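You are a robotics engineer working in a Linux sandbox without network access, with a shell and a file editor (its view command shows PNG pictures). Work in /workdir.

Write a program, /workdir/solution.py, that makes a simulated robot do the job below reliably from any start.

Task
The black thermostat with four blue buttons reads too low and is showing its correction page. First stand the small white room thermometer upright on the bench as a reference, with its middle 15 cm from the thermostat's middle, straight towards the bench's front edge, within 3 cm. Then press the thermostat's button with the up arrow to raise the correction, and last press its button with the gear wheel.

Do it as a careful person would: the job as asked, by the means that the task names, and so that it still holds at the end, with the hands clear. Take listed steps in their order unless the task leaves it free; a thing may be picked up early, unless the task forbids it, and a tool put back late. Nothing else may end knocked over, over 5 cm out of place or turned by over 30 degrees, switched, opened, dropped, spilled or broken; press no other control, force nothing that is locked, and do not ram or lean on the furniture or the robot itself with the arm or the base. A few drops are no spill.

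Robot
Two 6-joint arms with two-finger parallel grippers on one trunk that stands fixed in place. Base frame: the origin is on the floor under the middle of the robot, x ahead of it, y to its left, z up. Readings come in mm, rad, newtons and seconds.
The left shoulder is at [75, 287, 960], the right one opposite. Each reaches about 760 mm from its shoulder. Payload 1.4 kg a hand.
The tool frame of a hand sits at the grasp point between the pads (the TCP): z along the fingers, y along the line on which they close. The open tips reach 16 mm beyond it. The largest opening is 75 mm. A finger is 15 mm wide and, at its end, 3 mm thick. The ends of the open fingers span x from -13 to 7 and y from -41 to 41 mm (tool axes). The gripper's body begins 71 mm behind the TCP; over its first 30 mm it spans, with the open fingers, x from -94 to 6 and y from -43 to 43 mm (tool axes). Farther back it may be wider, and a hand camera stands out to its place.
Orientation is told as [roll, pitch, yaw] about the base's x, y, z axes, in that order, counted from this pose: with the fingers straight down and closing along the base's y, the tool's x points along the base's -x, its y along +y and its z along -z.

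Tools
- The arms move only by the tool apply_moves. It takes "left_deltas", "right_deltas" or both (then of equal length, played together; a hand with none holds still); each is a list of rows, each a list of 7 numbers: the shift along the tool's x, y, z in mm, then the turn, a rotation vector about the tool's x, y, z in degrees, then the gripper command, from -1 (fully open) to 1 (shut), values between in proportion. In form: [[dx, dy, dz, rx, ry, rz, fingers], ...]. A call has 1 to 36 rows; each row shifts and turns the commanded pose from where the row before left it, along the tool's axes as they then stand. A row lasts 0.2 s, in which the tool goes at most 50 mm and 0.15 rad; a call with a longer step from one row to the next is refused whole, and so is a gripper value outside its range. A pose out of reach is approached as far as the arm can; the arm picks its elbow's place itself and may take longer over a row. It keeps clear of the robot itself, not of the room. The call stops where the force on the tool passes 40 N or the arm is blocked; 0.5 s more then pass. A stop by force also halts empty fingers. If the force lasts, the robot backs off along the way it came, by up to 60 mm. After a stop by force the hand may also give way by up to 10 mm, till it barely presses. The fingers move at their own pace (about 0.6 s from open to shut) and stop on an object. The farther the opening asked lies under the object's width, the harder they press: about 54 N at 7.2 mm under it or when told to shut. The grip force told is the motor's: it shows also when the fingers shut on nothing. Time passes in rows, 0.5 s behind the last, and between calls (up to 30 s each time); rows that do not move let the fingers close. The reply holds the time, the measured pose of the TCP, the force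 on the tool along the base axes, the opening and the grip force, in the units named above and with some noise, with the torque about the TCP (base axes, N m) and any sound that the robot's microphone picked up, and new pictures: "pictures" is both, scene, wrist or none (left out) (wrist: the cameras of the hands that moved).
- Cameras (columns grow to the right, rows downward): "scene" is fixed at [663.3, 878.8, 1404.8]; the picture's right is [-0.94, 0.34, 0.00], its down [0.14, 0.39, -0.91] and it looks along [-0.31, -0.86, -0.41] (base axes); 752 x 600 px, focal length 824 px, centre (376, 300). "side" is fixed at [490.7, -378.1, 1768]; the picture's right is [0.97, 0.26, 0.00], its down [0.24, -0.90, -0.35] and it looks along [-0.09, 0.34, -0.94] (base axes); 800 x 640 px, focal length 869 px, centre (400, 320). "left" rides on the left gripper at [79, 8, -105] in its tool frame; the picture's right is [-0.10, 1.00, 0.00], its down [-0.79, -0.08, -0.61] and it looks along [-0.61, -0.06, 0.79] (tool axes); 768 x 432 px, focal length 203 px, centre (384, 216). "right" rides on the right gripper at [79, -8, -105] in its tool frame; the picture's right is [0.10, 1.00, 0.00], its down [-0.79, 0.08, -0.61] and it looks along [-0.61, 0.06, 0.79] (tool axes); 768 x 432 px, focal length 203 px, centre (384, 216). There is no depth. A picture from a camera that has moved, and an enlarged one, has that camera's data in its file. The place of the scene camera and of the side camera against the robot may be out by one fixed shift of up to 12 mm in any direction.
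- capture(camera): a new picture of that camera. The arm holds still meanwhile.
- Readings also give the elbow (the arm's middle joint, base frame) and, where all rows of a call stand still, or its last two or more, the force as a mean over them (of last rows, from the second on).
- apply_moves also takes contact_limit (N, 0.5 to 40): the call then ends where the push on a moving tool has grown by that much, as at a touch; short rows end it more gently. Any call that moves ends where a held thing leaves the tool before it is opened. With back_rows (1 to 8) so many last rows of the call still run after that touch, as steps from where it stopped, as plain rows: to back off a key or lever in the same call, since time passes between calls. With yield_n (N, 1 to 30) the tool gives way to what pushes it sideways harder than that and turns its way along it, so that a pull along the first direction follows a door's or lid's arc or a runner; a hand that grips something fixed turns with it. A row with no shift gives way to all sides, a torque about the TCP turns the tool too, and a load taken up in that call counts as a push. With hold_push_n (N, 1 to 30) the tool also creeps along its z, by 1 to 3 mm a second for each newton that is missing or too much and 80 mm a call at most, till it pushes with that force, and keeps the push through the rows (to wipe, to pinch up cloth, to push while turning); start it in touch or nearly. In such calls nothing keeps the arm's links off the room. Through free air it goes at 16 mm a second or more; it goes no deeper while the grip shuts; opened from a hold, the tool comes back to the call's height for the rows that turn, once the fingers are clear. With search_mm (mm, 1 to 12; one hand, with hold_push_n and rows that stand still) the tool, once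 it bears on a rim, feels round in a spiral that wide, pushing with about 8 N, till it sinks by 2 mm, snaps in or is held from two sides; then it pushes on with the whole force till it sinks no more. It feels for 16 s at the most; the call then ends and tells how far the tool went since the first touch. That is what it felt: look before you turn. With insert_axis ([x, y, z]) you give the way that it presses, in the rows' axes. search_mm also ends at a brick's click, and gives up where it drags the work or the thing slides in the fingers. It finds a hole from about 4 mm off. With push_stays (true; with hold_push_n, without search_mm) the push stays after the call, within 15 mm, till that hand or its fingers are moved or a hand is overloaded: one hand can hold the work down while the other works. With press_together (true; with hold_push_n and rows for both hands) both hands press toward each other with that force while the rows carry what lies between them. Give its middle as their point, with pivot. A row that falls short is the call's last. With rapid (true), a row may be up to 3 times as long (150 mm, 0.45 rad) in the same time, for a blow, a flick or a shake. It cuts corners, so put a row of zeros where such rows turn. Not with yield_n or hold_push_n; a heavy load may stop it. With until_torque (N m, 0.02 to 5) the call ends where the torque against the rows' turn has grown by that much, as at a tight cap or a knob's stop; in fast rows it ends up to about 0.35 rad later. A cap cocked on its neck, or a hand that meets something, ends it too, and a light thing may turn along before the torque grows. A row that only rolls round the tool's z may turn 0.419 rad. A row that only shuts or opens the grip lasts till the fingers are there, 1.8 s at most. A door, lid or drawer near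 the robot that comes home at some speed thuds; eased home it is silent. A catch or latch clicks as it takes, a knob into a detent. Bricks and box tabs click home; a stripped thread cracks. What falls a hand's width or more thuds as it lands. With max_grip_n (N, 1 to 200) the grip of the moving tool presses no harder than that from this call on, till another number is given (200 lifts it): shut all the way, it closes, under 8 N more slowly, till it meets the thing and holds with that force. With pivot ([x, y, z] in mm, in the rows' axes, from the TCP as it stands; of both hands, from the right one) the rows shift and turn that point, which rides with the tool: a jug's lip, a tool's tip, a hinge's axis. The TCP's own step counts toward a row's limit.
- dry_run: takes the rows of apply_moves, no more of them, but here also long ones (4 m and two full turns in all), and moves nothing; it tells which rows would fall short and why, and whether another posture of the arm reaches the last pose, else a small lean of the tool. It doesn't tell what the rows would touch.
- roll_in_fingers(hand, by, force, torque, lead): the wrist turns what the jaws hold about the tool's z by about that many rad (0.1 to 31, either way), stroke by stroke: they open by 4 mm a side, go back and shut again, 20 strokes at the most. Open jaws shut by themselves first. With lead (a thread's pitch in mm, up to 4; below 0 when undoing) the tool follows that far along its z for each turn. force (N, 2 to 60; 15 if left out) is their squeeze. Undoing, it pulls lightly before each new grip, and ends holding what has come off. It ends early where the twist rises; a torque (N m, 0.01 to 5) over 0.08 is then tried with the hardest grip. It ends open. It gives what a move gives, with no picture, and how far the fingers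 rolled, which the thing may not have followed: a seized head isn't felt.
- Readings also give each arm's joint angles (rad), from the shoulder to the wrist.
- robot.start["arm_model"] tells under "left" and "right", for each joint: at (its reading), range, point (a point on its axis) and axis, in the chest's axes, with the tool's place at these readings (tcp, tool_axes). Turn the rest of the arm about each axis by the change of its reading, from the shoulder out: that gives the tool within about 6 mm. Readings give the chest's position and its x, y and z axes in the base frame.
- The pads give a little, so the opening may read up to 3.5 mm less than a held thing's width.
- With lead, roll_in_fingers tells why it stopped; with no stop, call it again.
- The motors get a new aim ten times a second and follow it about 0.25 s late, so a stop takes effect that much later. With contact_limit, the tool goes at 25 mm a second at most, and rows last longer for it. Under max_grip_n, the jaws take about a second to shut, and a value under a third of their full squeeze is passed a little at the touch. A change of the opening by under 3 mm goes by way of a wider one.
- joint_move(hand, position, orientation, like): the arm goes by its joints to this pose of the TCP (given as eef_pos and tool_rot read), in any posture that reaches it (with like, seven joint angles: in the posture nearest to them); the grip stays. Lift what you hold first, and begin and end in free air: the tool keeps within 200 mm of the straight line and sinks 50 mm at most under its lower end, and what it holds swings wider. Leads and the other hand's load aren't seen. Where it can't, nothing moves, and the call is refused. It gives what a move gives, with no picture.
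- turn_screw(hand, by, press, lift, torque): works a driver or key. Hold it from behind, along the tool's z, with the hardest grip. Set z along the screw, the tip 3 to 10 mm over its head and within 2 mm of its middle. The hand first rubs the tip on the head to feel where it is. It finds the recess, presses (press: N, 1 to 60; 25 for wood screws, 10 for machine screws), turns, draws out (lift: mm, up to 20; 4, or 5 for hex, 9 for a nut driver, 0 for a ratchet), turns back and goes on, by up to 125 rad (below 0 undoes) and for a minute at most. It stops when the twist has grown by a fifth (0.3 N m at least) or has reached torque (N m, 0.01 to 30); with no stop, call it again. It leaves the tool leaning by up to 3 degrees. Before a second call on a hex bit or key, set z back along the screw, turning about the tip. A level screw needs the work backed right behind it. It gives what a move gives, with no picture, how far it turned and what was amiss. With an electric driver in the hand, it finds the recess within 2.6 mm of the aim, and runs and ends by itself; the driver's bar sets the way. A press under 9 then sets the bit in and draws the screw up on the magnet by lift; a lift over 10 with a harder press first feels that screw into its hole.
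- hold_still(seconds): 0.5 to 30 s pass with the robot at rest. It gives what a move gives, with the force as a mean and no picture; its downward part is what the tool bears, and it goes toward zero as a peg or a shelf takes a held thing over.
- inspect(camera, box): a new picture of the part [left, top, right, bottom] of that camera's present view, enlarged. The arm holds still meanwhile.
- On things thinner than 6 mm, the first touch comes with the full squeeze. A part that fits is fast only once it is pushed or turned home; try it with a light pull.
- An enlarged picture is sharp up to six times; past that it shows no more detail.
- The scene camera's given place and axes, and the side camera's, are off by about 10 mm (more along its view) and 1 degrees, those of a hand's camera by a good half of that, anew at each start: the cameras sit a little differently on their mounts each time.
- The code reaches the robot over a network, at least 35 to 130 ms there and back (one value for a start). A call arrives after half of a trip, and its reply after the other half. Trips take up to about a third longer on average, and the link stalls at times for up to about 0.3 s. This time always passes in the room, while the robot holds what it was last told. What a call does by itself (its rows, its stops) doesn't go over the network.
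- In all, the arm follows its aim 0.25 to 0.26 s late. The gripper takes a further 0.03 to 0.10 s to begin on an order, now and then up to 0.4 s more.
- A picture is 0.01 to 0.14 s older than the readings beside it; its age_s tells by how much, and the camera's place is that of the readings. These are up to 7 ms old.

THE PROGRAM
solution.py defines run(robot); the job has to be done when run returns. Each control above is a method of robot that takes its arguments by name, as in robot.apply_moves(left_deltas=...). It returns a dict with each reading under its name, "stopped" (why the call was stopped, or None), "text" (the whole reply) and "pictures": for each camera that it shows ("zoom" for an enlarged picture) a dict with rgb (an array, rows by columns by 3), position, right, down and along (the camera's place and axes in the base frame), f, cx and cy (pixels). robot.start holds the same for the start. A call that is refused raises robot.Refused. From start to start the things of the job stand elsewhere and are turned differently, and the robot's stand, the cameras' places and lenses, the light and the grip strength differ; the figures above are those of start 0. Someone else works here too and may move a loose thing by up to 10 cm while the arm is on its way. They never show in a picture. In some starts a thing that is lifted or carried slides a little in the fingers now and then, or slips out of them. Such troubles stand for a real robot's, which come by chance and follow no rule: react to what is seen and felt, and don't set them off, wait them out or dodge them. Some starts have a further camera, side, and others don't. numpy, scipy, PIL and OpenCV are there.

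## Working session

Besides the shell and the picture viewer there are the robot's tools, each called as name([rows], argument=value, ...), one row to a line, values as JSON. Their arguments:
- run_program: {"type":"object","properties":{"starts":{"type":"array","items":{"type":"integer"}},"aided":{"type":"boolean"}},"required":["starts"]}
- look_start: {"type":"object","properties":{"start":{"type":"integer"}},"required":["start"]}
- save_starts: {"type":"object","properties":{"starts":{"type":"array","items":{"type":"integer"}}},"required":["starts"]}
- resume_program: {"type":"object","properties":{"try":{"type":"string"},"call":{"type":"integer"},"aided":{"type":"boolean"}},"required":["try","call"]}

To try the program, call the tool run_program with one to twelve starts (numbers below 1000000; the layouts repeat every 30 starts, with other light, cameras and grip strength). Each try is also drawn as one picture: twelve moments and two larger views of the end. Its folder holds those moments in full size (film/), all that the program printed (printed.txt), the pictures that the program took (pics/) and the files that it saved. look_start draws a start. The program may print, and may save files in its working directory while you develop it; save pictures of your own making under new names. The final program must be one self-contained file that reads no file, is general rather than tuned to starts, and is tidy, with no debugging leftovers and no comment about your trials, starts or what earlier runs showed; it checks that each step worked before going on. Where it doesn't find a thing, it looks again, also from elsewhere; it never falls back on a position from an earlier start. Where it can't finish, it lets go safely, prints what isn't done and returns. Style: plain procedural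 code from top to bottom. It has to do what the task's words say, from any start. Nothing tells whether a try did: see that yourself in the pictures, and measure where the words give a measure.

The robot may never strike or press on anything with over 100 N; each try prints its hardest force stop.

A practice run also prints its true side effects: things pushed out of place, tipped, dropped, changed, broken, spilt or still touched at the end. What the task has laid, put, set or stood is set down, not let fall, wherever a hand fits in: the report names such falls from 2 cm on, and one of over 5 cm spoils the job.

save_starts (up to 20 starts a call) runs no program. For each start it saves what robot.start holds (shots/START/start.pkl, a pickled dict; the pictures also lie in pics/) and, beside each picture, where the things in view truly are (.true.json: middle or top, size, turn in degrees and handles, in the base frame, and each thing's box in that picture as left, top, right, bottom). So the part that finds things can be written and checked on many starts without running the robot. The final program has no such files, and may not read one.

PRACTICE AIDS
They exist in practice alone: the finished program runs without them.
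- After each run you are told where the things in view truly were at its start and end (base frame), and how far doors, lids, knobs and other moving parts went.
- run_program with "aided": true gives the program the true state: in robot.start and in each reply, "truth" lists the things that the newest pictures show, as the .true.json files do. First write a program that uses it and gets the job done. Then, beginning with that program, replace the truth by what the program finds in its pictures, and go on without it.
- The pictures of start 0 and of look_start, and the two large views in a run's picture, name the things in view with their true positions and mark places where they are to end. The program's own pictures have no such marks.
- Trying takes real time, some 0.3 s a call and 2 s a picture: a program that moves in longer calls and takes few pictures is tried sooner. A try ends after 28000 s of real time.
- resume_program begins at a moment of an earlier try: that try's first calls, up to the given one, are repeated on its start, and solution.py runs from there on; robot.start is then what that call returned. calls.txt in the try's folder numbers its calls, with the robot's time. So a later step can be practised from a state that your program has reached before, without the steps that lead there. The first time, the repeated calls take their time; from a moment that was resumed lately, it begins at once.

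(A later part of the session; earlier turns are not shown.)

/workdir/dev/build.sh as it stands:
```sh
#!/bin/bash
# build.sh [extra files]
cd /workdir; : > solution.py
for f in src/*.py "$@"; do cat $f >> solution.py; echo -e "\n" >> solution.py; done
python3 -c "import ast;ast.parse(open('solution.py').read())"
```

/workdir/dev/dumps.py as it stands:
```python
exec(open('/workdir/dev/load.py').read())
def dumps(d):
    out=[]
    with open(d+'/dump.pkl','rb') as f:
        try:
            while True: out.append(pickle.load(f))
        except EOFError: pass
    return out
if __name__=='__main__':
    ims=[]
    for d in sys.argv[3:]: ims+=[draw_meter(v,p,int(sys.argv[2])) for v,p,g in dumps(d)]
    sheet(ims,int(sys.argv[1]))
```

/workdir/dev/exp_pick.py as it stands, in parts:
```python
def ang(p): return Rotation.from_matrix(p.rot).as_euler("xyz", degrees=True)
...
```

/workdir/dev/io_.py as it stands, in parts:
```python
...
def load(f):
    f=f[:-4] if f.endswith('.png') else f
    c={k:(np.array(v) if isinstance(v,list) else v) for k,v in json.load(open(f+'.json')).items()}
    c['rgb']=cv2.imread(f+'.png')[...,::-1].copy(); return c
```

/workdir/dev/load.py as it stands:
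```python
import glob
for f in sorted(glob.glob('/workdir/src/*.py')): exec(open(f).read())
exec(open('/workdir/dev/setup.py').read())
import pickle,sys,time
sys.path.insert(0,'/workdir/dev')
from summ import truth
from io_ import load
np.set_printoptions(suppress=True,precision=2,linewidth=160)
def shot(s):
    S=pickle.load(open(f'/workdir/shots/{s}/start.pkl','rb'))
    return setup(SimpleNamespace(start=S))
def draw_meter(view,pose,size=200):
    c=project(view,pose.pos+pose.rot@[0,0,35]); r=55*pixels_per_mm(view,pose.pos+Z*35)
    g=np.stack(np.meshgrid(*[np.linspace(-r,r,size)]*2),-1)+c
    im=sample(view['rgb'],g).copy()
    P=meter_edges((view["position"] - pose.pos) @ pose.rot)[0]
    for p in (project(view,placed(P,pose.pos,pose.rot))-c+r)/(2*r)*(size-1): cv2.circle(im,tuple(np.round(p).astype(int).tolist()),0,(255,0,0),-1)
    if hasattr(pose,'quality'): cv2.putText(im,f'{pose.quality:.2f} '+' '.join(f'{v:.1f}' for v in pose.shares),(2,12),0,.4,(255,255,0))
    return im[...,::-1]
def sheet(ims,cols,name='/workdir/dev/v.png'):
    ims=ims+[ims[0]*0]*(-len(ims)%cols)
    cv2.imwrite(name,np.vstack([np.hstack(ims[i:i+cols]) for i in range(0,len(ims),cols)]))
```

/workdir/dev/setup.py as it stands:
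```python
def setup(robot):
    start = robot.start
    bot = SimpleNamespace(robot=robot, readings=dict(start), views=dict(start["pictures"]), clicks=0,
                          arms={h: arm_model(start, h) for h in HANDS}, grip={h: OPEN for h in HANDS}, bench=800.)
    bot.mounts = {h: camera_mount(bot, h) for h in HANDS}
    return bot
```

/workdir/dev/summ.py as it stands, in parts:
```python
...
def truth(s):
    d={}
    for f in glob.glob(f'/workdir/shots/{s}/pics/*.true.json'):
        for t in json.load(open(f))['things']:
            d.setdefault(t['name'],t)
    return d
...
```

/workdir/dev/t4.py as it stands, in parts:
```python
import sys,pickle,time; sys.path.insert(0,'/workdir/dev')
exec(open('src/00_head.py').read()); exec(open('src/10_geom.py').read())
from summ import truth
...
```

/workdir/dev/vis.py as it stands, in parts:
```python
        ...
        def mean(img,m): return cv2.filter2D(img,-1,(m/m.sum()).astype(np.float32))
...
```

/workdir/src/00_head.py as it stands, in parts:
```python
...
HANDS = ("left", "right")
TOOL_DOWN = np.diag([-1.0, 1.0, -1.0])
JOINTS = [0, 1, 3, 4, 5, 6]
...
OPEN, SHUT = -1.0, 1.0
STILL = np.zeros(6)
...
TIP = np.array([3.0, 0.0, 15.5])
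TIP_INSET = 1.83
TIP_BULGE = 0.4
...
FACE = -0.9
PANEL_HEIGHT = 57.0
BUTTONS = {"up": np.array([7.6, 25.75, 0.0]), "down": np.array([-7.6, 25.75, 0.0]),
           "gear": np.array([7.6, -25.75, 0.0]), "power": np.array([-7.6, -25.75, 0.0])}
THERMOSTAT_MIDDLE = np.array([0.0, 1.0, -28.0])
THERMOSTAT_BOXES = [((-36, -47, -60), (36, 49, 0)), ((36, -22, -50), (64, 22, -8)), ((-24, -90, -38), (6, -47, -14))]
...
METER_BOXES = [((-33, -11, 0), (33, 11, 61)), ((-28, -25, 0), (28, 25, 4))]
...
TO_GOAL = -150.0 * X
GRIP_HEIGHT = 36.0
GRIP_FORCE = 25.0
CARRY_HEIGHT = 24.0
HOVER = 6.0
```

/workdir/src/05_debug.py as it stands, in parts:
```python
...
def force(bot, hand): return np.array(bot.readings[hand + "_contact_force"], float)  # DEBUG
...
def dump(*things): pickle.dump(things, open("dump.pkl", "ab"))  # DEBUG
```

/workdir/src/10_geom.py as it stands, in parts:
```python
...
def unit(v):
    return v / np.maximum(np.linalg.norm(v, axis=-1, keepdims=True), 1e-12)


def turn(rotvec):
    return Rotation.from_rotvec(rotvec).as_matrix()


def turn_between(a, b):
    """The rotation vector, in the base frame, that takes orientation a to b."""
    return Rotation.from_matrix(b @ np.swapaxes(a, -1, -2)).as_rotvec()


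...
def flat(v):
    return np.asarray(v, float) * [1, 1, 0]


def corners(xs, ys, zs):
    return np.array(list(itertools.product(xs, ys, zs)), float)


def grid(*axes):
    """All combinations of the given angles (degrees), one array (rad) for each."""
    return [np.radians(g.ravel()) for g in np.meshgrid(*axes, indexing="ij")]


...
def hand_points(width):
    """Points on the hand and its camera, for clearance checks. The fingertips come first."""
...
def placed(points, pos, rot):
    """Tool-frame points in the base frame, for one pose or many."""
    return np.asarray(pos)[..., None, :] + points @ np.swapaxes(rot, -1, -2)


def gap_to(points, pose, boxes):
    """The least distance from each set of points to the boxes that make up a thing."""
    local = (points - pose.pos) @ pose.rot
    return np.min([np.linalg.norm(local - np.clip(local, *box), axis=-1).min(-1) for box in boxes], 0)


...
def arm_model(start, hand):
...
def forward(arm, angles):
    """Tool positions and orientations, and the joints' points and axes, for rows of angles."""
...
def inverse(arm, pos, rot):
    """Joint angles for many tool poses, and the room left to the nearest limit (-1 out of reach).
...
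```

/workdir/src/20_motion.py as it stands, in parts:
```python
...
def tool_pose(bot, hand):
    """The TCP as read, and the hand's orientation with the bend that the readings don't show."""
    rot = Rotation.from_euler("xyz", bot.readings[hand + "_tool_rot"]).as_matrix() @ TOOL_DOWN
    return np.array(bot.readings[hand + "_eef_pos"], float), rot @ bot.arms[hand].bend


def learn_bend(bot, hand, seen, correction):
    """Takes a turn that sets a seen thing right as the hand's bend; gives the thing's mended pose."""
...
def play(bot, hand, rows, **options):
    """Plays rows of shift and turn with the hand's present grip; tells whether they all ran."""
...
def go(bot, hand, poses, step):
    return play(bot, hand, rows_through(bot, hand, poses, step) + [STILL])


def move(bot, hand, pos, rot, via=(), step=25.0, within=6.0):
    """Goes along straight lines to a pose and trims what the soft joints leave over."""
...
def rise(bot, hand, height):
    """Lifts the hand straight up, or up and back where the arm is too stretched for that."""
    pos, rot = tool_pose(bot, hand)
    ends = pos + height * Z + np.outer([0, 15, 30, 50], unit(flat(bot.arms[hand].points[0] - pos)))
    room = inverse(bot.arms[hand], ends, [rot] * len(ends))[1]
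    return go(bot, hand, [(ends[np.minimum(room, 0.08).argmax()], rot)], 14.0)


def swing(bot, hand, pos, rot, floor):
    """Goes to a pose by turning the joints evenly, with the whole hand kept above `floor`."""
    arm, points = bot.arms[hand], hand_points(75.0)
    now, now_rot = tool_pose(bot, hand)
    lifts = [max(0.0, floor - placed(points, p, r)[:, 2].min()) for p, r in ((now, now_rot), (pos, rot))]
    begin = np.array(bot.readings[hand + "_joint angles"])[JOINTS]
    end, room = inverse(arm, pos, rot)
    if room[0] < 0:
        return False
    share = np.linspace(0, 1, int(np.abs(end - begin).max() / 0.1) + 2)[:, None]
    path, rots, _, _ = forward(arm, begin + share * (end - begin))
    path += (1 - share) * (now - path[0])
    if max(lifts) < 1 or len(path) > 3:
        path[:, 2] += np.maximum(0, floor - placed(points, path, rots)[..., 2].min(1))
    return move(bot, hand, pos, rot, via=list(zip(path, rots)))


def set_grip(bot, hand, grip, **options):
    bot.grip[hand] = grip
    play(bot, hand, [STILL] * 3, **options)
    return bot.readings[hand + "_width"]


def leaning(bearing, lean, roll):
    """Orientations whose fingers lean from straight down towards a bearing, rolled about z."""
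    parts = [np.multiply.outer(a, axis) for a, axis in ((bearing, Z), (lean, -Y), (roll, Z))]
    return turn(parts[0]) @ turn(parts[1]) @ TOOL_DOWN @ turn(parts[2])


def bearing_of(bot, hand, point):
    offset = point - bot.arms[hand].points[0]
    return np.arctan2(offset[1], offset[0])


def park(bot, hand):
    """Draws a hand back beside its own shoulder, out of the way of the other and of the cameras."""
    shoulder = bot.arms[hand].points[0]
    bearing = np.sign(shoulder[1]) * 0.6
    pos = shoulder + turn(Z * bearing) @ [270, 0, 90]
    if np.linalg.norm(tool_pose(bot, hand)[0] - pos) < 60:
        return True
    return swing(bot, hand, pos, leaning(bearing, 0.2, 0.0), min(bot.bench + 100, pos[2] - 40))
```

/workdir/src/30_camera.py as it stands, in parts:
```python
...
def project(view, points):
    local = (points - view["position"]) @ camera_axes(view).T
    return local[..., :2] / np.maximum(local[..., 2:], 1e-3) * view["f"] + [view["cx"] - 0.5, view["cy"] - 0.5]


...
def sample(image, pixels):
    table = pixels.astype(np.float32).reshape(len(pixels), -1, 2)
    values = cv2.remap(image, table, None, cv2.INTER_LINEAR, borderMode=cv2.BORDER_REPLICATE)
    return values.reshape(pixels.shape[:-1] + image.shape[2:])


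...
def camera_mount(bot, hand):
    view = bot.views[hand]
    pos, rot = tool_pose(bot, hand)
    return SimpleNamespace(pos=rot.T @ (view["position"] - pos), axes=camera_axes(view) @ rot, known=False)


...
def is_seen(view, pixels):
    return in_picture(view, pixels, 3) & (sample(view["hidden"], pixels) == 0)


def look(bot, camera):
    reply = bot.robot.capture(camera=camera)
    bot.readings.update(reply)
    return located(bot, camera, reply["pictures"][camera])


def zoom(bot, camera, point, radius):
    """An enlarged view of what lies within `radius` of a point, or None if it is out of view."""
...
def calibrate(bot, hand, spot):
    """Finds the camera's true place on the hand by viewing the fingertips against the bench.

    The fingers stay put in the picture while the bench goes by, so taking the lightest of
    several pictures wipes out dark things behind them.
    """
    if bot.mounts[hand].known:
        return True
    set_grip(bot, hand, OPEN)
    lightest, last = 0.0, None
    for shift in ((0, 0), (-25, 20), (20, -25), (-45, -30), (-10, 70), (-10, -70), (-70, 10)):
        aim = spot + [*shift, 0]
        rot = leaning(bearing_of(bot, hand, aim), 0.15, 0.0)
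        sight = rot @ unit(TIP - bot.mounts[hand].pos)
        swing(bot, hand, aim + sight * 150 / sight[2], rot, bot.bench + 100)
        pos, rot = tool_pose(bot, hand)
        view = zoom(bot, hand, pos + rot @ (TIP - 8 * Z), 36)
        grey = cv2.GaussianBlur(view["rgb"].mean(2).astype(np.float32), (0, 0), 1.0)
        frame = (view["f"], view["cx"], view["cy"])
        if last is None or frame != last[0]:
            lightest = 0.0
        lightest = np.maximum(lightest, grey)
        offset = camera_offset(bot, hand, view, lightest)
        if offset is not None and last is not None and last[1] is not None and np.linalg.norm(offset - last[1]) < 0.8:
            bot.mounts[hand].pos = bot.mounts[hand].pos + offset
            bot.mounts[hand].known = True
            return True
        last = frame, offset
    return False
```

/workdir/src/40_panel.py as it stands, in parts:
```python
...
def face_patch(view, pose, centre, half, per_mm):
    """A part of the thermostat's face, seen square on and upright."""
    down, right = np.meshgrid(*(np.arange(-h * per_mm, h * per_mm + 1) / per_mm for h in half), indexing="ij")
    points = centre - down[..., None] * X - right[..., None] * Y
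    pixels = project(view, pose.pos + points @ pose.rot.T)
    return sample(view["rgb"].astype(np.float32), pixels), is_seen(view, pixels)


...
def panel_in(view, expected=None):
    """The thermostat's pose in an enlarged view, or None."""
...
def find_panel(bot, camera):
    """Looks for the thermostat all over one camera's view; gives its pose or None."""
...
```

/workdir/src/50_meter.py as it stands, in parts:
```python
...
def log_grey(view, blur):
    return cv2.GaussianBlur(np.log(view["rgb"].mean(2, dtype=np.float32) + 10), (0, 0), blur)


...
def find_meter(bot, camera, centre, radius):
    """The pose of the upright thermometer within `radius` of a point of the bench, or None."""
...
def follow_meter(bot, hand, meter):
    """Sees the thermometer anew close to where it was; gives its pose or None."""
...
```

```bash
cd /workdir; cat > src/55_survey.py <<'E'
# ---------------------------------------------------------------- looking round

def heading(pose):
    return np.arctan2(pose.rot[1, 0], pose.rot[0, 0])


def goal_of(panel):
    """The point of the bench where the thermometer is to stand."""
    return flat(panel.pos + panel.rot @ THERMOSTAT_MIDDLE) + TO_GOAL + Z * (panel.pos[2] - PANEL_HEIGHT)


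def fixed_cameras(bot):
    return [camera for camera in ("side", "scene") if camera in bot.views]


def first_found(finds):
    return next((found for found in finds if found is not None), None)


def take_up(bot, hand):
    """Makes one hand the working one, with its fingers open; tells whether its camera is calibrated."""
    for other in HANDS:
        if other != hand:
            park(bot, other)
    if bot.grip[hand] != OPEN:
        set_grip(bot, hand, OPEN)
    return bot.panel is not None and calibrate(bot, hand, goal_of(bot.panel))


def bring_into_view(bot, hand, points, distance):
    """Holds the hand so that its camera looks steeply at the points, past the open fingers."""
    centre, mount = points.mean(0), bot.mounts[hand]
    bearing, lean, roll, aside = grid(range(-45, 46, 15), range(0, 51, 10), range(-60, 61, 30), (5, 15, 25))
    rots = leaning(bearing + bearing_of(bot, hand, centre), lean, roll)
    sights = np.einsum("nij,nj->ni", rots, np.stack([-np.sin(aside), 0 * aside, np.cos(aside)], 1))
    eyes = centre - distance * sights
    pos = eyes - rots @ mount.pos
    ways = (points - eyes[:, None]) @ rots
    passing = mount.pos + ways * (TIP[0] - mount.pos[0]) / np.minimum(ways[..., :1], -1e-3)
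    free = (passing[..., 2] > 35) | ((np.abs(passing[..., 1]) < 28) & (passing[..., 2] > -45))
    free &= ways[..., 0] < 0.1 * ways[..., 2]
    low = placed(hand_points(75.0), pos, rots)[..., 2].min(1) < bot.bench + SAFE_HEIGHT
    room = inverse(bot.arms[hand], pos, rots)[1]
    score = 2 * free.mean(1) - sights[:, 2] + np.minimum(room, 0.3) - 0.1 * np.abs(roll) - 0.1 * np.abs(bearing)
    score[low | (room < 0.1)] = -np.inf
    best = score.argmax()
    note("  view", hand, free.mean(1)[best], sights[best], room[best].round(2), pos[best])  # DEBUG
    return np.isfinite(score[best]) and swing(bot, hand, pos[best], rots[best])


def sweep(bot, find):
    """Carries each hand's camera over its part of the bench until `find(hand, point)` gives something."""
    for hand in HANDS:
        take_up(bot, hand)
        side = np.sign(bot.arms[hand].points[0, 1])
        for x, y in ((480, 80), (480, 280), (640, 250), (620, 40)):
            point = np.array([x, side * y, bot.bench])
            if bring_into_view(bot, hand, point + corners((-50, 50), (-90, 90), (30,)), 330):
                found = find(hand, point)
                if found is not None:
                    return found
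    return None


def search(bot, find):
    """Looks with the fixed cameras, again with the arms out of the way, then with the hands' cameras."""
    def from_afar():
        return first_found(find(camera, np.array([550.0, 0.0, bot.bench])) for camera in fixed_cameras(bot))

    found = from_afar()
    if found is None:
        for hand in HANDS:
            park(bot, hand)
        found = from_afar()
    return found or sweep(bot, find)


def note_panel(bot, camera, panel):
    """Keeps the newest pose of the thermostat.

    A fixed camera tells best how it is turned; a hand's view that disagrees shows that hand's bend.
    """
    if panel is None:
        return None
    if camera not in HANDS:
        bot.panel_rot = panel.rot
    elif bot.panel_rot is not None:
        panel = learn_bend(bot, camera, panel, bot.panel_rot @ panel.rot.T)
    bot.panel, bot.bench = panel, panel.pos[2] - PANEL_HEIGHT
    note("PANEL", camera, panel.pos, ang(panel), "goal", goal_of(panel))  # DEBUG
    return panel


def search_panel(bot):
    return search(bot, lambda camera, _: note_panel(bot, camera, find_panel(bot, camera)))


def search_meter(bot):
    return search(bot, lambda camera, point: find_meter(bot, camera, point, 200 if camera in HANDS else 450))


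def survey(bot, hand):
    """Views the thermostat and the place before it with a hand's camera; tells whether it was seen."""
    for distance in (270, 340):
        points = np.vstack([placed(corners((-15, 15), (-33, 33), (0,)), bot.panel.pos, bot.panel.rot),
                            goal_of(bot.panel) + corners((-25, 25), (-25, 25), (0, 60))])
        if bring_into_view(bot, hand, points, distance):
            first_found(note_panel(bot, camera, find_panel(bot, camera)) for camera in fixed_cameras(bot))
            if note_panel(bot, hand, find_panel(bot, hand)):
                return True
    return False


def free_spot(view, goal):
    """The goal, shifted a little where a lead lies so near that the thermometer would rest on it."""
    steps = np.arange(-60, 61, 3.0)
    ground = goal + corners(steps, steps, (0,))
    pixels = project(view, ground + 3 * Z)
    grey, seen = sample(log_grey(view, 0.6), pixels), is_seen(view, pixels)
    dark = ground[seen & (grey < np.percentile(grey, 60) - 0.8)]
    if not 0 < len(dark) < 300:
        return goal
    shifts = corners(steps[16:25], steps[16:25], (0,))
    clearance = np.linalg.norm(goal + shifts[:, None] - dark, axis=2).min(1)
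    size = np.linalg.norm(shifts, axis=1)
    return goal + shifts[np.where(size < 13, np.minimum(clearance, 42) - 0.4 * size, -np.inf).argmax()]
E
cat > src/60_carry.py <<'E'
# ---------------------------------------------------------------- carrying

def route_for(start, goal, panel):
    """Points along a low way for the gripped thermometer that keeps clear of the thermostat."""
    beside = panel.pos[1] + 170 * np.sign(start[1] - panel.pos[1])
    start_gap = gap_to(start[None], panel, THERMOSTAT_BOXES)
    for bends in ([], [(goal[0], start[1])], [(start[0], beside), (goal[0], beside)]):
        knots = np.array([start[:2], *bends, goal[:2]])
        lengths = np.r_[0, np.cumsum(np.linalg.norm(np.diff(knots, axis=0), axis=1) + 1e-6)]
        marks = np.linspace(0, lengths[-1], max(7, int(lengths[-1] / 45) + 2))
        route = np.stack([*(np.interp(marks, lengths, k) for k in knots.T), np.linspace(start[2], goal[2], len(marks))], 1)
        if gap_to(route, panel, THERMOSTAT_BOXES) > min(60, start_gap - 3):
            break
    return route


def way_in(rot):
    """The direction in which the open fingers come to the thermometer and leave it."""
    return unit(Z - rot[..., 2])


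def carry_plan(bot, meter, goal, favoured):
    """The hand, its hold across the thermometer's thickness and the turn on the way, or None.

    Where the arm can't reach a square hold, it comes in twisted and the pads square the thing up.
    """
    route = route_for(meter.pos + GRIP_HEIGHT * Z, goal + GRIP_HEIGHT * Z, bot.panel)
    flip, twist, tilt, spin = grid((0, 180), (0, -18, 18, -32, 32), range(-40, 51, 10), range(-160, 161, 20))
    holds = turn(np.outer(flip + twist, Z)) @ turn(np.outer(tilt, -Y)) @ TOOL_DOWN
    last = len(route) - 1
    stations = [(0, 0, 0, 75), (0, 0, 70, 75), (last, 0, 0, 75), (last, 0, 50, 75)]
    stations += [(k, CARRY_HEIGHT, 0, 22) for k in range(1, last)]
    plans = []
    for hand in HANDS:
        room, gap = np.full(len(holds), 0.35), np.full(len(holds), 30.0)
        for k, lift, back, width in stations:
            left = np.flatnonzero((room > 0.08) & (gap > 6))
            if not len(left):
                break
            same = np.stack([flip + twist + spin * k / last, tilt], 1)[left].round(6)
            _, first, spread = np.unique(same, axis=0, return_index=True, return_inverse=True)
            rots = turn(np.outer(heading(meter) + spin[left[first]] * k / last, Z)) @ holds[left[first]]
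            pos = route[k] + lift * Z + back * way_in(rots)
            points = placed(hand_points(width), pos, rots)
            above = points[:, 8:, 2].min(1) - (route[k, 2] - GRIP_HEIGHT) - 12
            gap[left] = np.minimum(gap[left], np.minimum(above, gap_to(points, bot.panel, THERMOSTAT_BOXES))[spread.ravel()])
            room[left] = np.minimum(room[left], inverse(bot.arms[hand], pos, rots)[1][spread.ravel()])
        score = 4 * room + gap / 40 - np.abs(tilt) - 1.5 * np.abs(twist) - 0.15 * np.abs(spin) + 0.5 * (hand == favoured)
        score[(room <= 0.08) | (gap <= 6)] = -np.inf
        best = score.argmax()
        note("  carry", hand, score[best].round(2), np.degrees([twist[best], tilt[best], spin[best]]), room[best].round(2), gap[best].round())  # DEBUG
        if np.isfinite(score[best]):
            plans.append(SimpleNamespace(score=score[best], hand=hand, hold=holds[best], spin=spin[best], goal=goal))
    return max(plans, key=lambda plan: plan.score, default=None)


def next_leg(bot, meter, goal, favoured):
    """A plan to the goal or, where no hand reaches both ends, to a place on the way."""
    stops = [goal] + [np.array([goal[0], y, goal[2]]) for y in (0, (goal[1] + meter.pos[1]) / 2, meter.pos[1])]
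    return first_found(carry_plan(bot, meter, stop, favoured) for stop in stops
                       if stop is goal or np.linalg.norm(stop - meter.pos) > 60)


def reach_round(bot, plan, meter):
    """Brings the open fingers round the thermometer, looking on the way; gives its pose or None."""
    hand, rot = plan.hand, meter.rot @ plan.hold
    if not swing(bot, hand, meter.pos + GRIP_HEIGHT * Z + 70 * way_in(rot), rot):
        return None
    for back in (40, 0, 0, 0, None):
        seen = follow_meter(bot, hand, meter)
        if seen is None:
            return None
        twist = (heading(seen) - heading(meter) + np.pi / 2) % np.pi - np.pi / 2
        if abs(twist) > 0.25 or np.linalg.norm(seen.pos - meter.pos) > 30:
            return None
        meter = SimpleNamespace(pos=seen.pos, rot=turn(Z * (heading(meter) + twist)))
        grip, rot = meter.pos + GRIP_HEIGHT * Z, meter.rot @ plan.hold
        pos, now_rot = tool_pose(bot, hand)
        off = (grip - pos) @ meter.rot
        note("  round", back, off, np.degrees(turn_between(now_rot, rot)))  # DEBUG
        if (np.abs(off) < [7, 2.5, 6]).all() and np.linalg.norm(turn_between(now_rot, rot)) < 0.08:
            return meter
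        if back is None:
            return meter if (np.abs(off) < [12, 6, 10]).all() else None
        in_line = grip + way_in(rot) * max((pos - grip) @ way_in(rot), back)
        if not move(bot, hand, grip + back * way_in(rot), rot, via=[(in_line, rot)], step=10.0, within=3.0):
            return None


def is_holding(bot, hand):
    return 15 < bot.readings[hand + "_width"] < 30


def set_down(bot, hand, spot):
    """Lowers the held thermometer in small steps until the bench stops it."""
    stalls = 0
    for _ in range(30):
        pos, rot = tool_pose(bot, hand)
        shift = np.clip(0.4 * flat(spot - pos), -1.5, 1.5) * (pos[2] > spot[2] + 10) - 3 * Z
        ran = go(bot, hand, [(pos + shift, rot)], 10.0)
        stalls = stalls + 1 if pos[2] - tool_pose(bot, hand)[0][2] < 1.0 else 0
        note("   down", (tool_pose(bot, hand)[0] - spot), stalls, force(bot, hand))  # DEBUG
        if not ran or not is_holding(bot, hand) or pos[2] < spot[2] - 18:
            return
        if stalls >= (3 if pos[2] < spot[2] + 12 else 6):
            return


def back_off(bot, hand):
    """Draws the open fingers away from the thermometer and lifts them over it."""
    pos, rot = tool_pose(bot, hand)
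    if pos[2] < bot.bench + GRIP_HEIGHT + 50:
        go(bot, hand, [(pos + 50 * way_in(rot), rot)], 10.0)
    rise(bot, hand, 30)


def carry(bot, plan, meter):
    """Grips the thermometer that the fingers are round, takes it to the plan's goal and lets go."""
    hand = plan.hand
    set_grip(bot, hand, SHUT, max_grip_n=GRIP_FORCE)
    play(bot, hand, [STILL] * 4)
    note("  gripped", bot.readings[hand + "_width"], bot.readings[hand + "_grasp_force"], tool_pose(bot, hand)[0])  # DEBUG
    pos, rot = tool_pose(bot, hand)
    spot = flat(plan.goal + turn(Z * plan.spin) @ (pos - meter.pos)) + pos * Z
    route = route_for(pos, spot, bot.panel)
    for point, share in zip(route, np.linspace(0, 1, len(route))):
        pose = point + CARRY_HEIGHT * Z, turn(Z * plan.spin * share) @ rot
        ran = is_holding(bot, hand) and (move(bot, hand, *pose, step=10.0) if share in (0, 1) else go(bot, hand, [pose], 14.0))
        note("  way", tool_pose(bot, hand)[0] - point, bot.readings[hand + "_width"], ran)  # DEBUG
        if not ran:
            spot = flat(tool_pose(bot, hand)[0]) + pos * Z
            break
    if is_holding(bot, hand):
        set_down(bot, hand, spot)
    set_grip(bot, hand, OPEN)
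    back_off(bot, hand)


def view_meter(bot, hand, meter):
    """Sees the thermometer with a hand's camera from above where it was; gives its pose or None."""
    for distance in (240, 330):
        if bring_into_view(bot, hand, meter.pos + corners((-40, 40), (-40, 40), (0, 60)), distance):
            found = find_meter(bot, hand, flat(meter.pos) + bot.bench * Z, 180)
            if found is not None:
                return found
    return None


def stand_meter(bot):
    """Brings the thermometer to its place and checks it there; gives its pose, or None on failure."""
    hand, meter, carries = None, None, 0
    for _ in range(10):
        meter = meter or search_meter(bot)
        if meter is None:
            return None
        plan = next_leg(bot, meter, goal_of(bot.panel), hand)
        hand = plan.hand if plan else min(HANDS, key=lambda h: np.linalg.norm(meter.pos - bot.arms[h].points[0]))
        take_up(bot, hand)
        if not survey(bot, hand) and not search_panel(bot):
            return None
        goal = goal_of(bot.panel)
        spot = free_spot(look(bot, hand), goal)
        near = find_meter(bot, hand, goal, 60)
        if near is not None:
            miss = np.linalg.norm(flat(near.pos - goal_of(bot.panel)))
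            note("MISS", near.pos - goal_of(bot.panel))  # DEBUG
            if miss < (16 if carries < 3 else 22):
                return near
        meter = near or view_meter(bot, hand, meter)
        plan = meter and next_leg(bot, meter, spot, hand)
        if plan is None or plan.hand != hand:
            continue
        gripped = reach_round(bot, plan, meter)
        if gripped is None:
            back_off(bot, hand)
            continue
        if near is not None:
            plan.goal = plan.goal + gripped.pos - near.pos
        carry(bot, plan, gripped)
        carries += 1
        meter = SimpleNamespace(pos=flat(plan.goal) + bot.bench * Z, rot=turn(Z * plan.spin) @ gripped.rot)
    return None
E
cat > src/70_press.py <<'E'
# ---------------------------------------------------------------- pressing

def touch_point(down):
    """The point of the shut fingers that touches first, for a direction in the tool frame."""
    return TIP + TIP_BULGE * down + Y * TIP_INSET * np.tanh(8 * down[..., 1:2])


def press_plan(bot, button, meter, hands):
    """The hand and orientation that put a corner of the fingertips on a button, in good view."""
    panel = bot.panel
    target = panel.pos + panel.rot @ BUTTONS[button]
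    up = panel.rot[:, 2]
    face = placed(corners((-8, 0, 8), np.linspace(-28, 28, 9), (FACE,)), panel.pos, panel.rot)
    plans = []
    for hand in hands:
        bearing, lean, roll = grid(range(-40, 41, 10), range(15, 66, 4), range(-110, 111, 10))
        rots = leaning(bearing + bearing_of(bot, hand, target), lean, roll)
        rots = rots[np.abs(-up @ rots[..., 0].T - 0.37) < 0.13]
        down = -up @ rots
        pos = target - np.einsum("nij,nj->ni", rots, touch_point(down))
        mount = bot.mounts[hand].pos
        steepness = -down @ unit(mount - TIP)
        sights = (face - pos[:, None]) @ rots - mount
        crossing = mount + sights * (TIP[0] - mount[0]) / sights[..., :1]
        covered = (np.abs(crossing[..., 1]) < 4 + 0.3 * (TIP[2] - crossing[..., 2])) & (crossing[..., 2] < TIP[2])
        points = placed(hand_points(0.0)[8:], pos, rots)
        gap = np.minimum(gap_to(points, panel, THERMOSTAT_BOXES), gap_to(points, meter, METER_BOXES) - 18)
        room = np.minimum(inverse(bot.arms[hand], pos, rots)[1], inverse(bot.arms[hand], pos + 45 * up, rots)[1])
        score = (steepness - 0.2 * np.abs(down[:, 1]) - 0.8 * covered.mean(1) + 1.5 * np.minimum(room, 0.3)
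                 + 0.08 * bot.mounts[hand].known)
        score[(room < 0.1) | (gap < 7) | (steepness < 0.22)] = -np.inf
        best = score.argmax()
        note("  plan", hand, score[best].round(2), down[best].round(2), steepness[best].round(2), room[best].round(2), gap[best].round())  # DEBUG
        if np.isfinite(score[best]):
            plans.append((score[best], hand, rots[best]))
    return max(plans, key=lambda plan: plan[0])[1:] if plans else (None, None)


def over_button(bot, button, rot, height):
    """Where the TCP has to be for the fingertips to stand that high over a button."""
    up = bot.panel.rot[:, 2]
    return bot.panel.pos + bot.panel.rot @ BUTTONS[button] + height * up - rot @ touch_point(-up @ rot)


def follow_panel(bot, hand):
    """Sees the thermostat anew close to where it was; gives the view, or None if it isn't there."""
    view = zoom(bot, hand, bot.panel.pos, 48)
    panel = panel_in(view, bot.panel)
    if panel is None:
        return None
    bot.panel = panel
    return view


def line_up(bot, hand, button, rot):
    """Steers the fingertips down a funnel to just over a button; gives their height there or None.

    Play in the shoulder lets the hand dip when it is drawn in, so the room for a sideways step
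    shrinks with the height.
    """
    clicks = bot.clicks
    for _ in range(30):
        if bot.clicks > clicks or follow_panel(bot, hand) is None:
            return None
        pos, now_rot = tool_pose(bot, hand)
        off = (pos - over_button(bot, button, now_rot, 0)) @ bot.panel.rot
        miss, height = np.linalg.norm(off[:2]), off[2]
        note("   off", off, np.degrees(turn_between(now_rot, rot)))  # DEBUG
        if miss < 1.1 and 2 < height < HOVER + 3:
            return height
        wanted = HOVER + np.clip(2.5 * (miss - 1.0), 0, 24)
        climb = np.clip(wanted - height, -max(3.0, 0.55 * (height - HOVER)), 8.0)
        aside = -flat(off) * min(0.85, max(height + climb - 3, 0) / (2.3 * miss + 1e-6) if height < 20 else 1)
        next_rot = rot if height > 20 else now_rot
        goal = pos + bot.panel.rot @ (aside + climb * Z) + (now_rot - next_rot) @ TIP
        if inverse(bot.arms[hand], goal, next_rot)[1][0] < 0.04 or not go(bot, hand, [(goal, next_rot)], 8.0):
            return None
    return None


def tap(bot, hand, depth):
    """One stroke down and straight back, too brief to count as holding the button."""
    way = np.r_[-bot.panel.rot[:, 2] @ tool_pose(bot, hand)[1], 0, 0, 0]
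    if not play(bot, hand, [way * depth / 4] * 4 + [STILL] + [way * -(depth + 18) / 2] * 2 + [STILL]):
        rise(bot, hand, 20)


def read_display(bot, hand):
    """The display's lit strokes as a map from 0 to 1, taken while its blinking line is on, or None."""
    for _ in range(7):
        view = follow_panel(bot, hand)
        if view is None:
            return None
        patch, seen = face_patch(view, bot.panel, FACE * Z, (6.4, 10), 5)
        strokes = cv2.morphologyEx(cv2.GaussianBlur(patch[..., 0], (0, 0), 0.8), cv2.MORPH_TOPHAT, np.ones((11, 11)))
        lit = np.where(seen, strokes / max(np.percentile(strokes[33:], 95), 20), np.nan)
        dump(lit, patch)  # DEBUG
        if seen.mean() > 0.8 and np.nanpercentile(lit[:32], 96) > 0.7:
            return lit
        time.sleep(0.2)
    return None


def has_changed(before, after, button):
    """Whether the line that a button changes (the value, or the page's name) shows other strokes."""
    line = slice(0, 32) if button == "up" else slice(33, None)
    count = 0
    for old, new in ((before, after), (after, before)):
        near = cv2.dilate(np.nan_to_num(old, nan=1.0), np.ones((3, 3)))
        count += ((np.nan_to_num(new) > 0.7) & (near < 0.3))[line].sum()
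    note("  changed", count)  # DEBUG
    return count > 12


def press(bot, button, meter):
    """Presses a button once, and again only if the thermostat didn't answer; tells whether it did."""
    beyond = 7.0
    for _ in range(7):
        hand, rot = press_plan(bot, button, meter, HANDS)
        if hand is None:
            return False
        if bot.grip[hand] != SHUT or follow_panel(bot, hand) is None:
            if not (take_up(bot, hand) and survey(bot, hand)):
                search_panel(bot)
                continue
            set_grip(bot, hand, SHUT)
        rot = press_plan(bot, button, meter, [hand])[1]
        if rot is None or not swing(bot, hand, over_button(bot, button, rot, 45), rot):
            park(bot, hand)
            continue
        if follow_panel(bot, hand) is None and not note_panel(bot, hand, find_panel(bot, hand)):
            park(bot, hand)
            continue
        note_panel(bot, hand, bot.panel)
        before, clicks = read_display(bot, hand), bot.clicks
        height = line_up(bot, hand, button, rot)
        if height is None:
            rise(bot, hand, 25)
        else:
            tap(bot, hand, height + beyond)
            beyond += 4
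        after = read_display(bot, hand)
        note("PRESS", button, height, bot.clicks - clicks)  # DEBUG
        rise(bot, hand, 20)
        if has_changed(before, after, button) if before is not None and after is not None else bot.clicks > clicks:
            return True
    return False
E
cat > src/90_run.py <<'E'
# ---------------------------------------------------------------- the job

def do_job(bot):
    """Does the steps in their order; gives what is left undone, or None."""
    if search_panel(bot) is None:
        return "the thermostat was not found, so the thermometer isn't placed and no button is pressed"
    meter = stand_meter(bot)
    if meter is None:
        return "the thermometer doesn't stand in its place, so no button is pressed"
    if not press(bot, "up", meter):
        return "the up button and the gear button are not pressed"
    if not press(bot, "gear", meter):
        return "the gear button is not pressed"
    return None


def run(robot):
    start = robot.start
    bot = SimpleNamespace(robot=robot, readings=dict(start), views=dict(start["pictures"]), clicks=0,
                          arms={hand: arm_model(start, hand) for hand in HANDS},
                          grip={hand: OPEN for hand in HANDS}, panel=None, panel_rot=None,
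                          bench=start["chest position"][2] - 160)
    bot.mounts = {hand: camera_mount(bot, hand) for hand in HANDS}
    undone = do_job(bot)
    for hand in HANDS:
        park(bot, hand)
    print("Done." if undone is None else f"Not done: {undone}.")
    for cam in fixed_cameras(bot): zoom(bot, cam, bot.panel.pos, 50)  # DEBUG
E
python3 - <<'E'
def sub(f,a,b):
    s=open(f).read(); assert a in s,(f,a); open(f,'w').write(s.replace(a,b))
f='src/20_motion.py'
s=open(f).read(); a=s.index('def swing'); b=s.index('def set_grip')
s=s[:a]+'''def swing(bot, hand, pos, rot):
    """Goes to a pose by turning the joints evenly, with the whole hand kept over the things."""
    arm = bot.arms[hand]
    now, now_rot = tool_pose(bot, hand)
    begin = np.array(bot.readings[hand + "_joint angles"])[JOINTS]
    end, room = inverse(arm, pos, rot)
    if room[0] <= 0:
        return False
    share = np.linspace(0, 1, int(np.abs(end - begin).max() / 0.1) + 2)[:, None]
    path, rots, _, _ = forward(arm, begin + share * (end - begin))
    path += (1 - share) * (now - path[0])
    lowest = placed(hand_points(bot.readings[hand + "_width"]), path, rots)[..., 2].min(1)
    path[:, 2] += np.maximum(0, bot.bench + SAFE_HEIGHT - lowest)
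    return move(bot, hand, pos, rot, via=list(zip(path, rots)))


'''+s[b:]
open(f,'w').write(s)
sub(f,'leaning(bearing, 0.2, 0.0), min(bot.bench + 100, pos[2] - 40))','leaning(bearing, 0.2, 0.0))')
sub('src/30_camera.py','rot, bot.bench + 100)','rot)')
sub('src/00_head.py','HOVER = 6.0\n','HOVER = 6.0\nSAFE_HEIGHT = 100.0\n')
sub('dev/setup.py','clicks=0,','clicks=0,panel=None,panel_rot=None,')
sub('dev/dumps.py','for v,p,g in dumps(d)]','for v,p,g in [x for x in dumps(d) if len(x)==3]]')
E
cat > /tmp/a.py <<'E'
exec(open('/workdir/dev/load.py').read())
L=[]
note=lambda *a:L.append(' '.join(map(str,a[1:])))
ST={5:[661,0,828],13:[684,79,830]}
for s in range(30):
    bot=shot(s); T=truth(s); m=T['room thermometer']; st=np.array(T['thermostat']['centre'] if 'thermostat' in T else ST[s],float)
    bot.panel=SimpleNamespace(pos=flat(st)+857*Z,rot=np.eye(3))
    Rm=turn(Z*np.radians(m['yaw'])); meter=SimpleNamespace(pos=flat(m['centre'])+Rm@[0,-6,800],rot=Rm)
    L.clear(); t0=time.time(); plan=next_leg(bot,meter,goal_of(bot.panel),None); dt=time.time()-t0
    o=[l for l in L if 'inf' not in l]; L.clear()
    g=SimpleNamespace(pos=plan.goal,rot=turn(Z*plan.spin)@Rm) if plan else meter
    for b in('up','gear'): press_plan(bot,b,g,HANDS)
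    print(s,round(dt,1),' | '.join(o),'||',' | '.join(l for l in L if 'left' in l))
E
python3 /tmp/a.py
```

```text
0 0.3 right 1.31 [ 0. 30. 80.] 0.35 26.0 || left 0.94 [0.25 0.3  0.92] 0.63 0.27 17.0 | left 0.94 [ 0.26 -0.45  0.86] 0.61 0.35 15.0
1 0.3 left 1.37 [ 0. 30.  0.] 0.31 26.0 | right 1.26 [ 0. 40. 20.] 0.35 25.0 || left 0.82 [0.29 0.5  0.82] 0.51 0.29 14.0 | left 0.83 [ 0.31 -0.55  0.78] 0.52 0.3 13.0
2 0.4 left 1.69 [ 0. 20.  0.] 0.34 27.0 | right 0.79 [-18.  40. -20.] 0.35 25.0 || left 0.89 [0.26 0.45 0.86] 0.56 0.31 15.0 | left 0.92 [ 0.29 -0.5   0.82] 0.57 0.31 14.0
3 0.2 left 0.85 [-18.  40.   0.] 0.35 25.0 | right 1.26 [ 0. 40. 20.] 0.35 25.0 || left 0.89 [0.26 0.45 0.86] 0.56 0.31 15.0 | left 0.89 [ 0.29 -0.5   0.82] 0.57 0.31 14.0
4 0.1 right 1.22 [ 0. 40.  0.] 0.33 25.0 || left 0.71 [0.34 0.59 0.73] 0.41 0.32 12.0 | left 0.76 [ 0.25 -0.69  0.68] 0.48 0.33 10.0
5 0.1 right 1.27 [ 0. 30. 60.] 0.33 26.0 || left 0.62 [0.27 0.73 0.63] 0.35 0.3 9.0 | left 0.56 [ 0.28 -0.77  0.57] 0.38 0.26 8.0
6 0.2 right 1.25 [ 0. 40. 20.] 0.35 25.0 || left 0.89 [0.26 0.45 0.86] 0.56 0.3 15.0 | left 0.89 [ 0.29 -0.5   0.82] 0.57 0.31 14.0
7 0.2 left 0.88 [ 0. 50.  0.] 0.35 14.0 | right 1.16 [ 0. 40. 60.] 0.35 25.0 || left 0.7 [0.34 0.59 0.73] 0.4 0.3 12.0 | left 0.77 [ 0.25 -0.69  0.68] 0.48 0.3 10.0
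8 0.4 left 0.88 [ 0. 50.  0.] 0.35 14.0 | right 1.16 [ 0. 40. 60.] 0.35 25.0 || left 0.99 [0.34 0.2  0.92] 0.59 0.3 18.0 | left 1.02 [ 0.25 -0.3   0.92] 0.66 0.3 17.0
9 0.3 left 0.48 [32. 40.  0.] 0.35 25.0 | right 0.78 [-18.  40. -20.] 0.35 25.0 || left 1.03 [0.25 0.21 0.95] 0.65 0.31 18.0 | left 1.02 [ 0.25 -0.3   0.92] 0.66 0.36 17.0
10 0.2 right 1.2 [  0.  40. -20.] 0.33 25.0 || left 0.89 [0.26 0.45 0.86] 0.56 0.31 15.0 | left 0.89 [ 0.29 -0.5   0.82] 0.57 0.31 14.0
11 0.2 left 1.32 [ 0. 40.  0.] 0.35 25.0 || left 0.69 [0.25 0.69 0.68] 0.4 0.34 10.0 | left 0.76 [ 0.25 -0.69  0.68] 0.48 0.36 10.0
12 0.2 left 1.27 [ 0. 40.  0.] 0.34 25.0 | right 0.32 [ 0. 50. 60.] 0.25 14.0 || left 0.8 [0.29 0.5  0.82] 0.51 0.27 14.0 | left 0.83 [ 0.31 -0.55  0.78] 0.52 0.31 13.0
13 0.2 left 0.73 [ 0. 50.  0.] 0.31 14.0 | right 0.57 [ 0. 40. 80.] 0.22 25.0 || left 0.62 [0.27 0.73 0.63] 0.35 0.33 9.0 | left 0.64 [ 0.28 -0.77  0.57] 0.38 0.32 8.0
14 0.2 left 1.37 [ 0. 30.  0.] 0.34 22.0 | right -0.23 [ 0. 50. 40.] 0.1 14.0 || left 0.89 [0.26 0.45 0.86] 0.56 0.32 15.0 | left 0.93 [ 0.26 -0.45  0.86] 0.61 0.29 15.0
15 0.2 left 0.18 [ 0. 50.  0.] 0.18 14.0 | right 0.39 [  0.  50. 100.] 0.29 14.0 || left 0.77 [0.31 0.55 0.78] 0.46 0.31 13.0 | left 0.8 [ 0.31 -0.55  0.78] 0.52 0.28 13.0
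16 0.1 right 0.79 [  0.  50. -20.] 0.34 14.0 || left 0.69 [0.25 0.69 0.68] 0.41 0.3 10.0 | left 0.7 [ 0.27 -0.73  0.63] 0.43 0.3 9.0
17 0.2 left 1.52 [ 0. 30.  0.] 0.35 26.0 | right 0.04 [18. 50. 40.] 0.28 14.0 || left 0.83 [0.26 0.45 0.86] 0.56 0.26 15.0 | left 0.88 [ 0.29 -0.5   0.82] 0.57 0.3 14.0
18 0.1 left -0.35 [-18.  50.   0.] 0.16 14.0 | right 0.83 [ 0. 50. 20.] 0.35 14.0 || left 0.76 [0.31 0.55 0.78] 0.46 0.29 13.0 | left 0.78 [ 0.34 -0.59  0.73] 0.47 0.29 12.0
19 0.2 left -0.67 [-32.  50.   0.] 0.17 14.0 | right 1.23 [ 0. 40.  0.] 0.35 21.0 || left 0.69 [0.34 0.59 0.73] 0.4 0.29 12.0 | left 0.76 [ 0.25 -0.69  0.68] 0.48 0.31 10.0
20 0.3 left 0.33 [-32.  40.   0.] 0.31 25.0 | right 1.32 [ 0. 40.  0.] 0.35 25.0 || left 0.92 [0.29 0.35 0.89] 0.58 0.29 16.0 | left 0.97 [ 0.26 -0.45  0.86] 0.61 0.3 15.0
21 0.3 left 1.73 [ 0. 20.  0.] 0.35 27.0 | right 0.66 [ 0. 40. 80.] 0.24 25.0 || left 0.88 [0.26 0.45 0.86] 0.56 0.29 15.0 | left 0.89 [ 0.29 -0.5   0.82] 0.57 0.3 14.0
22 0.4 left 1.73 [ 0. 20.  0.] 0.35 27.0 | right 0.69 [-18.  40. -60.] 0.35 25.0 || left 0.99 [0.25 0.3  0.92] 0.63 0.31 17.0 | left 0.97 [ 0.26 -0.45  0.86] 0.61 0.36 15.0
23 0.1 left 0.67 [ 0. 50.  0.] 0.3 14.0 || left 0.71 [0.34 0.59 0.73] 0.4 0.3 12.0 | left 0.76 [ 0.25 -0.69  0.68] 0.48 0.37 10.0
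24 0.5 left 0.89 [ 0. 40.  0.] 0.24 25.0 | right 1.97 [ 0.  0. 60.] 0.35 29.0 || left 0.96 [0.29 0.35 0.89] 0.58 0.31 16.0 | left 0.94 [ 0.26 -0.45  0.86] 0.61 0.33 15.0
25 0.2 left 1.21 [ 0. 40.  0.] 0.32 25.0 | right 1.04 [ 0. 40. 40.] 0.31 25.0 || left 0.82 [0.29 0.5  0.82] 0.52 0.29 14.0 | left 0.84 [ 0.31 -0.55  0.78] 0.52 0.29 13.0
26 0.2 left 1.32 [ 0. 40.  0.] 0.35 25.0 | right 0.99 [ 0. 40. 40.] 0.29 25.0 || left 0.89 [0.26 0.45 0.86] 0.56 0.31 15.0 | left 0.89 [ 0.29 -0.5   0.82] 0.57 0.32 14.0
27 0.5 left 1.63 [0. 0. 0.] 0.23 29.0 | right 1.52 [ 0. 30.  0.] 0.35 26.0 || left 0.95 [0.25 0.3  0.92] 0.63 0.27 17.0 | left 0.97 [ 0.26 -0.45  0.86] 0.61 0.37 15.0
28 0.2 left 0.45 [ 0. 50.  0.] 0.24 14.0 | right 1.42 [ 0. 30. 40.] 0.35 26.0 || left 0.89 [0.26 0.45 0.86] 0.56 0.33 15.0 | left 0.92 [ 0.29 -0.5   0.82] 0.57 0.32 14.0
29 0.2 left -0.07 [ 0. 50.  0.] 0.11 14.0 | right 0.42 [ 0. 50. 60.] 0.27 14.0 || left 0.69 [0.25 0.69 0.68] 0.41 0.32 10.0 | left 0.72 [ 0.25 -0.69  0.68] 0.48 0.27 10.0
```

```bash
cd /workdir; dev/build.sh
```

```text
(no output)
```

run_program(starts=[0,13])

```text
start 0: the program ran to its end; ended at 162 s after 121 calls; force stops 0; side effects: none; picture: runs/010_start0/film.png
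truly, at the start (base frame, mm): room thermometer middle [506.0, -264.0, 829.0], turned 129.0 degrees; work bench top [700.0, 50.0, 800.0], turned -90.0 degrees; up arrow button middle [569.0, 124.0, 859.0], slid to -0.0 (shut 0.0, open 1.0); settings button middle [567.0, 73.0, 857.0], slid to -0.0 (shut 0.0, open 1.0); down arrow button middle [553.0, 125.0, 860.0], slid to -0.0 (shut 0.0, open 1.0); power button middle [552.0, 73.0, 857.0], slid to -0.0 (shut 0.0, open 1.0); unit button middle [511.0, -260.0, 858.0], slid to -0.0 (shut 0.0, open 2.0); heater lock ring middle [551.0, 50.0, 834.0], turned to 0.0 degrees (shut 0.0, open 360.0); heater plug middle [551.0, 39.0, 833.0], turned 126.0 degrees; thermostat middle [558.0, 101.0, 832.0], turned -92.0 degrees; sensor housing middle [600.0, 101.0, 831.0], slid to 0.0 (shut 0.0, open 0.0); sensor cap middle [614.0, 101.0, 830.0], turned -92.0 degrees; heater lead middle [600.0, 147.0, 806.0]
truly, at the end (base frame, mm): room thermometer middle [418.0, 99.0, 829.0], turned -150.0 degrees; work bench top [700.0, 50.0, 800.0], turned -90.0 degrees; up arrow button middle [569.0, 124.0, 859.0], slid to -0.0 (shut 0.0, open 1.0); settings button middle [568.0, 73.0, 857.0], slid to -0.0 (shut 0.0, open 1.0); unit button middle [415.0, 104.0, 858.0], slid to -0.0 (shut 0.0, open 2.0); fan plug middle [616.0, -236.0, 807.0], turned 11.0 degrees; fan lock ring middle [615.0, -225.0, 808.0], turned to 360.0 degrees (shut 0.0, open 360.0)
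truly, parts that move: up arrow button slides from 0 (shut) to 1 (open) mm: -0 at the start, -0 to -0 on the way, -0 at the end; settings button slides from 0 (shut) to 1 (open) mm: -0 at the start, -0 to -0 on the way, -0 at the end; down arrow button slides from 0 (shut) to 1 (open) mm: -0 at the start, -0 to -0 on the way, -0 at the end; power button slides from 0 (shut) to 1 (open) mm: -0 at the start, -0 to -0 on the way, -0 at the end; unit button slides from 0 (shut) to 2 (open) mm: -0 at the start, -0 to -0 on the way, -0 at the end; heater lock ring turns from 0 (shut) to 360 (open) degrees: 0 at the start, 0 to 0 on the way, 0 at the end; sensor housing slides from 0 (shut) to 0 (open) mm: 0 at the start, 0 to 0 on the way, 0 at the end; output socket slides from 0 (shut) to 0 (open) mm: 0 at the start, 0 to 0 on the way, 0 at the end
Done.

start 13: the program ran to its end; ended at 174 s after 195 calls; force stops 0; side effects: none; picture: runs/010_start13/film.png
truly, at the start (base frame, mm): room thermometer middle [540.0, -119.0, 829.0], turned -50.0 degrees; work bench top [750.0, 50.0, 800.0], turned -90.0 degrees; up arrow button middle [694.0, 103.0, 857.0], slid to -0.0 (shut 0.0, open 1.0); settings button middle [689.0, 52.0, 856.0], slid to -0.0 (shut 0.0, open 1.0); unit button middle [535.0, -123.0, 858.0], slid to -0.0 (shut 0.0, open 2.0); power button middle [675.0, 53.0, 857.0], slid to -0.0 (shut 0.0, open 1.0); down arrow button middle [679.0, 105.0, 858.0], slid to -0.0 (shut 0.0, open 1.0)
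truly, at the end (base frame, mm): room thermometer middle [541.0, 78.0, 829.0], turned -51.0 degrees; work bench top [750.0, 50.0, 800.0], turned -90.0 degrees; up arrow button middle [694.0, 103.0, 857.0], slid to -0.0 (shut 0.0, open 1.0); settings button middle [689.0, 52.0, 856.0], slid to -0.0 (shut 0.0, open 1.0)
truly, parts that move: up arrow button slides from 0 (shut) to 1 (open) mm: -0 at the start, -0 to -0 on the way, -0 at the end; settings button slides from 0 (shut) to 1 (open) mm: -0 at the start, -0 to -0 on the way, -0 at the end; unit button slides from 0 (shut) to 2 (open) mm: -0 at the start, -0 to -0 on the way, -0 at the end; power button slides from 0 (shut) to 1 (open) mm: -0 at the start, -0 to -0 on the way, -0 at the end; down arrow button slides from 0 (shut) to 1 (open) mm: -0 at the start, -0 to -0 on the way, -0 at the end; heater lock ring turns from 0 (shut) to 360 (open) degrees: 0 at the start, 0 to 0 on the way, 0 at the end; sensor housing slides from 0 (shut) to 0 (open) mm: 0 at the start, 0 to 0 on the way, 0 at the end; fan lock ring turns from 0 (shut) to 360 (open) degrees: 360 at the start, 360 to 360 on the way, 360 at the end
Done.
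```

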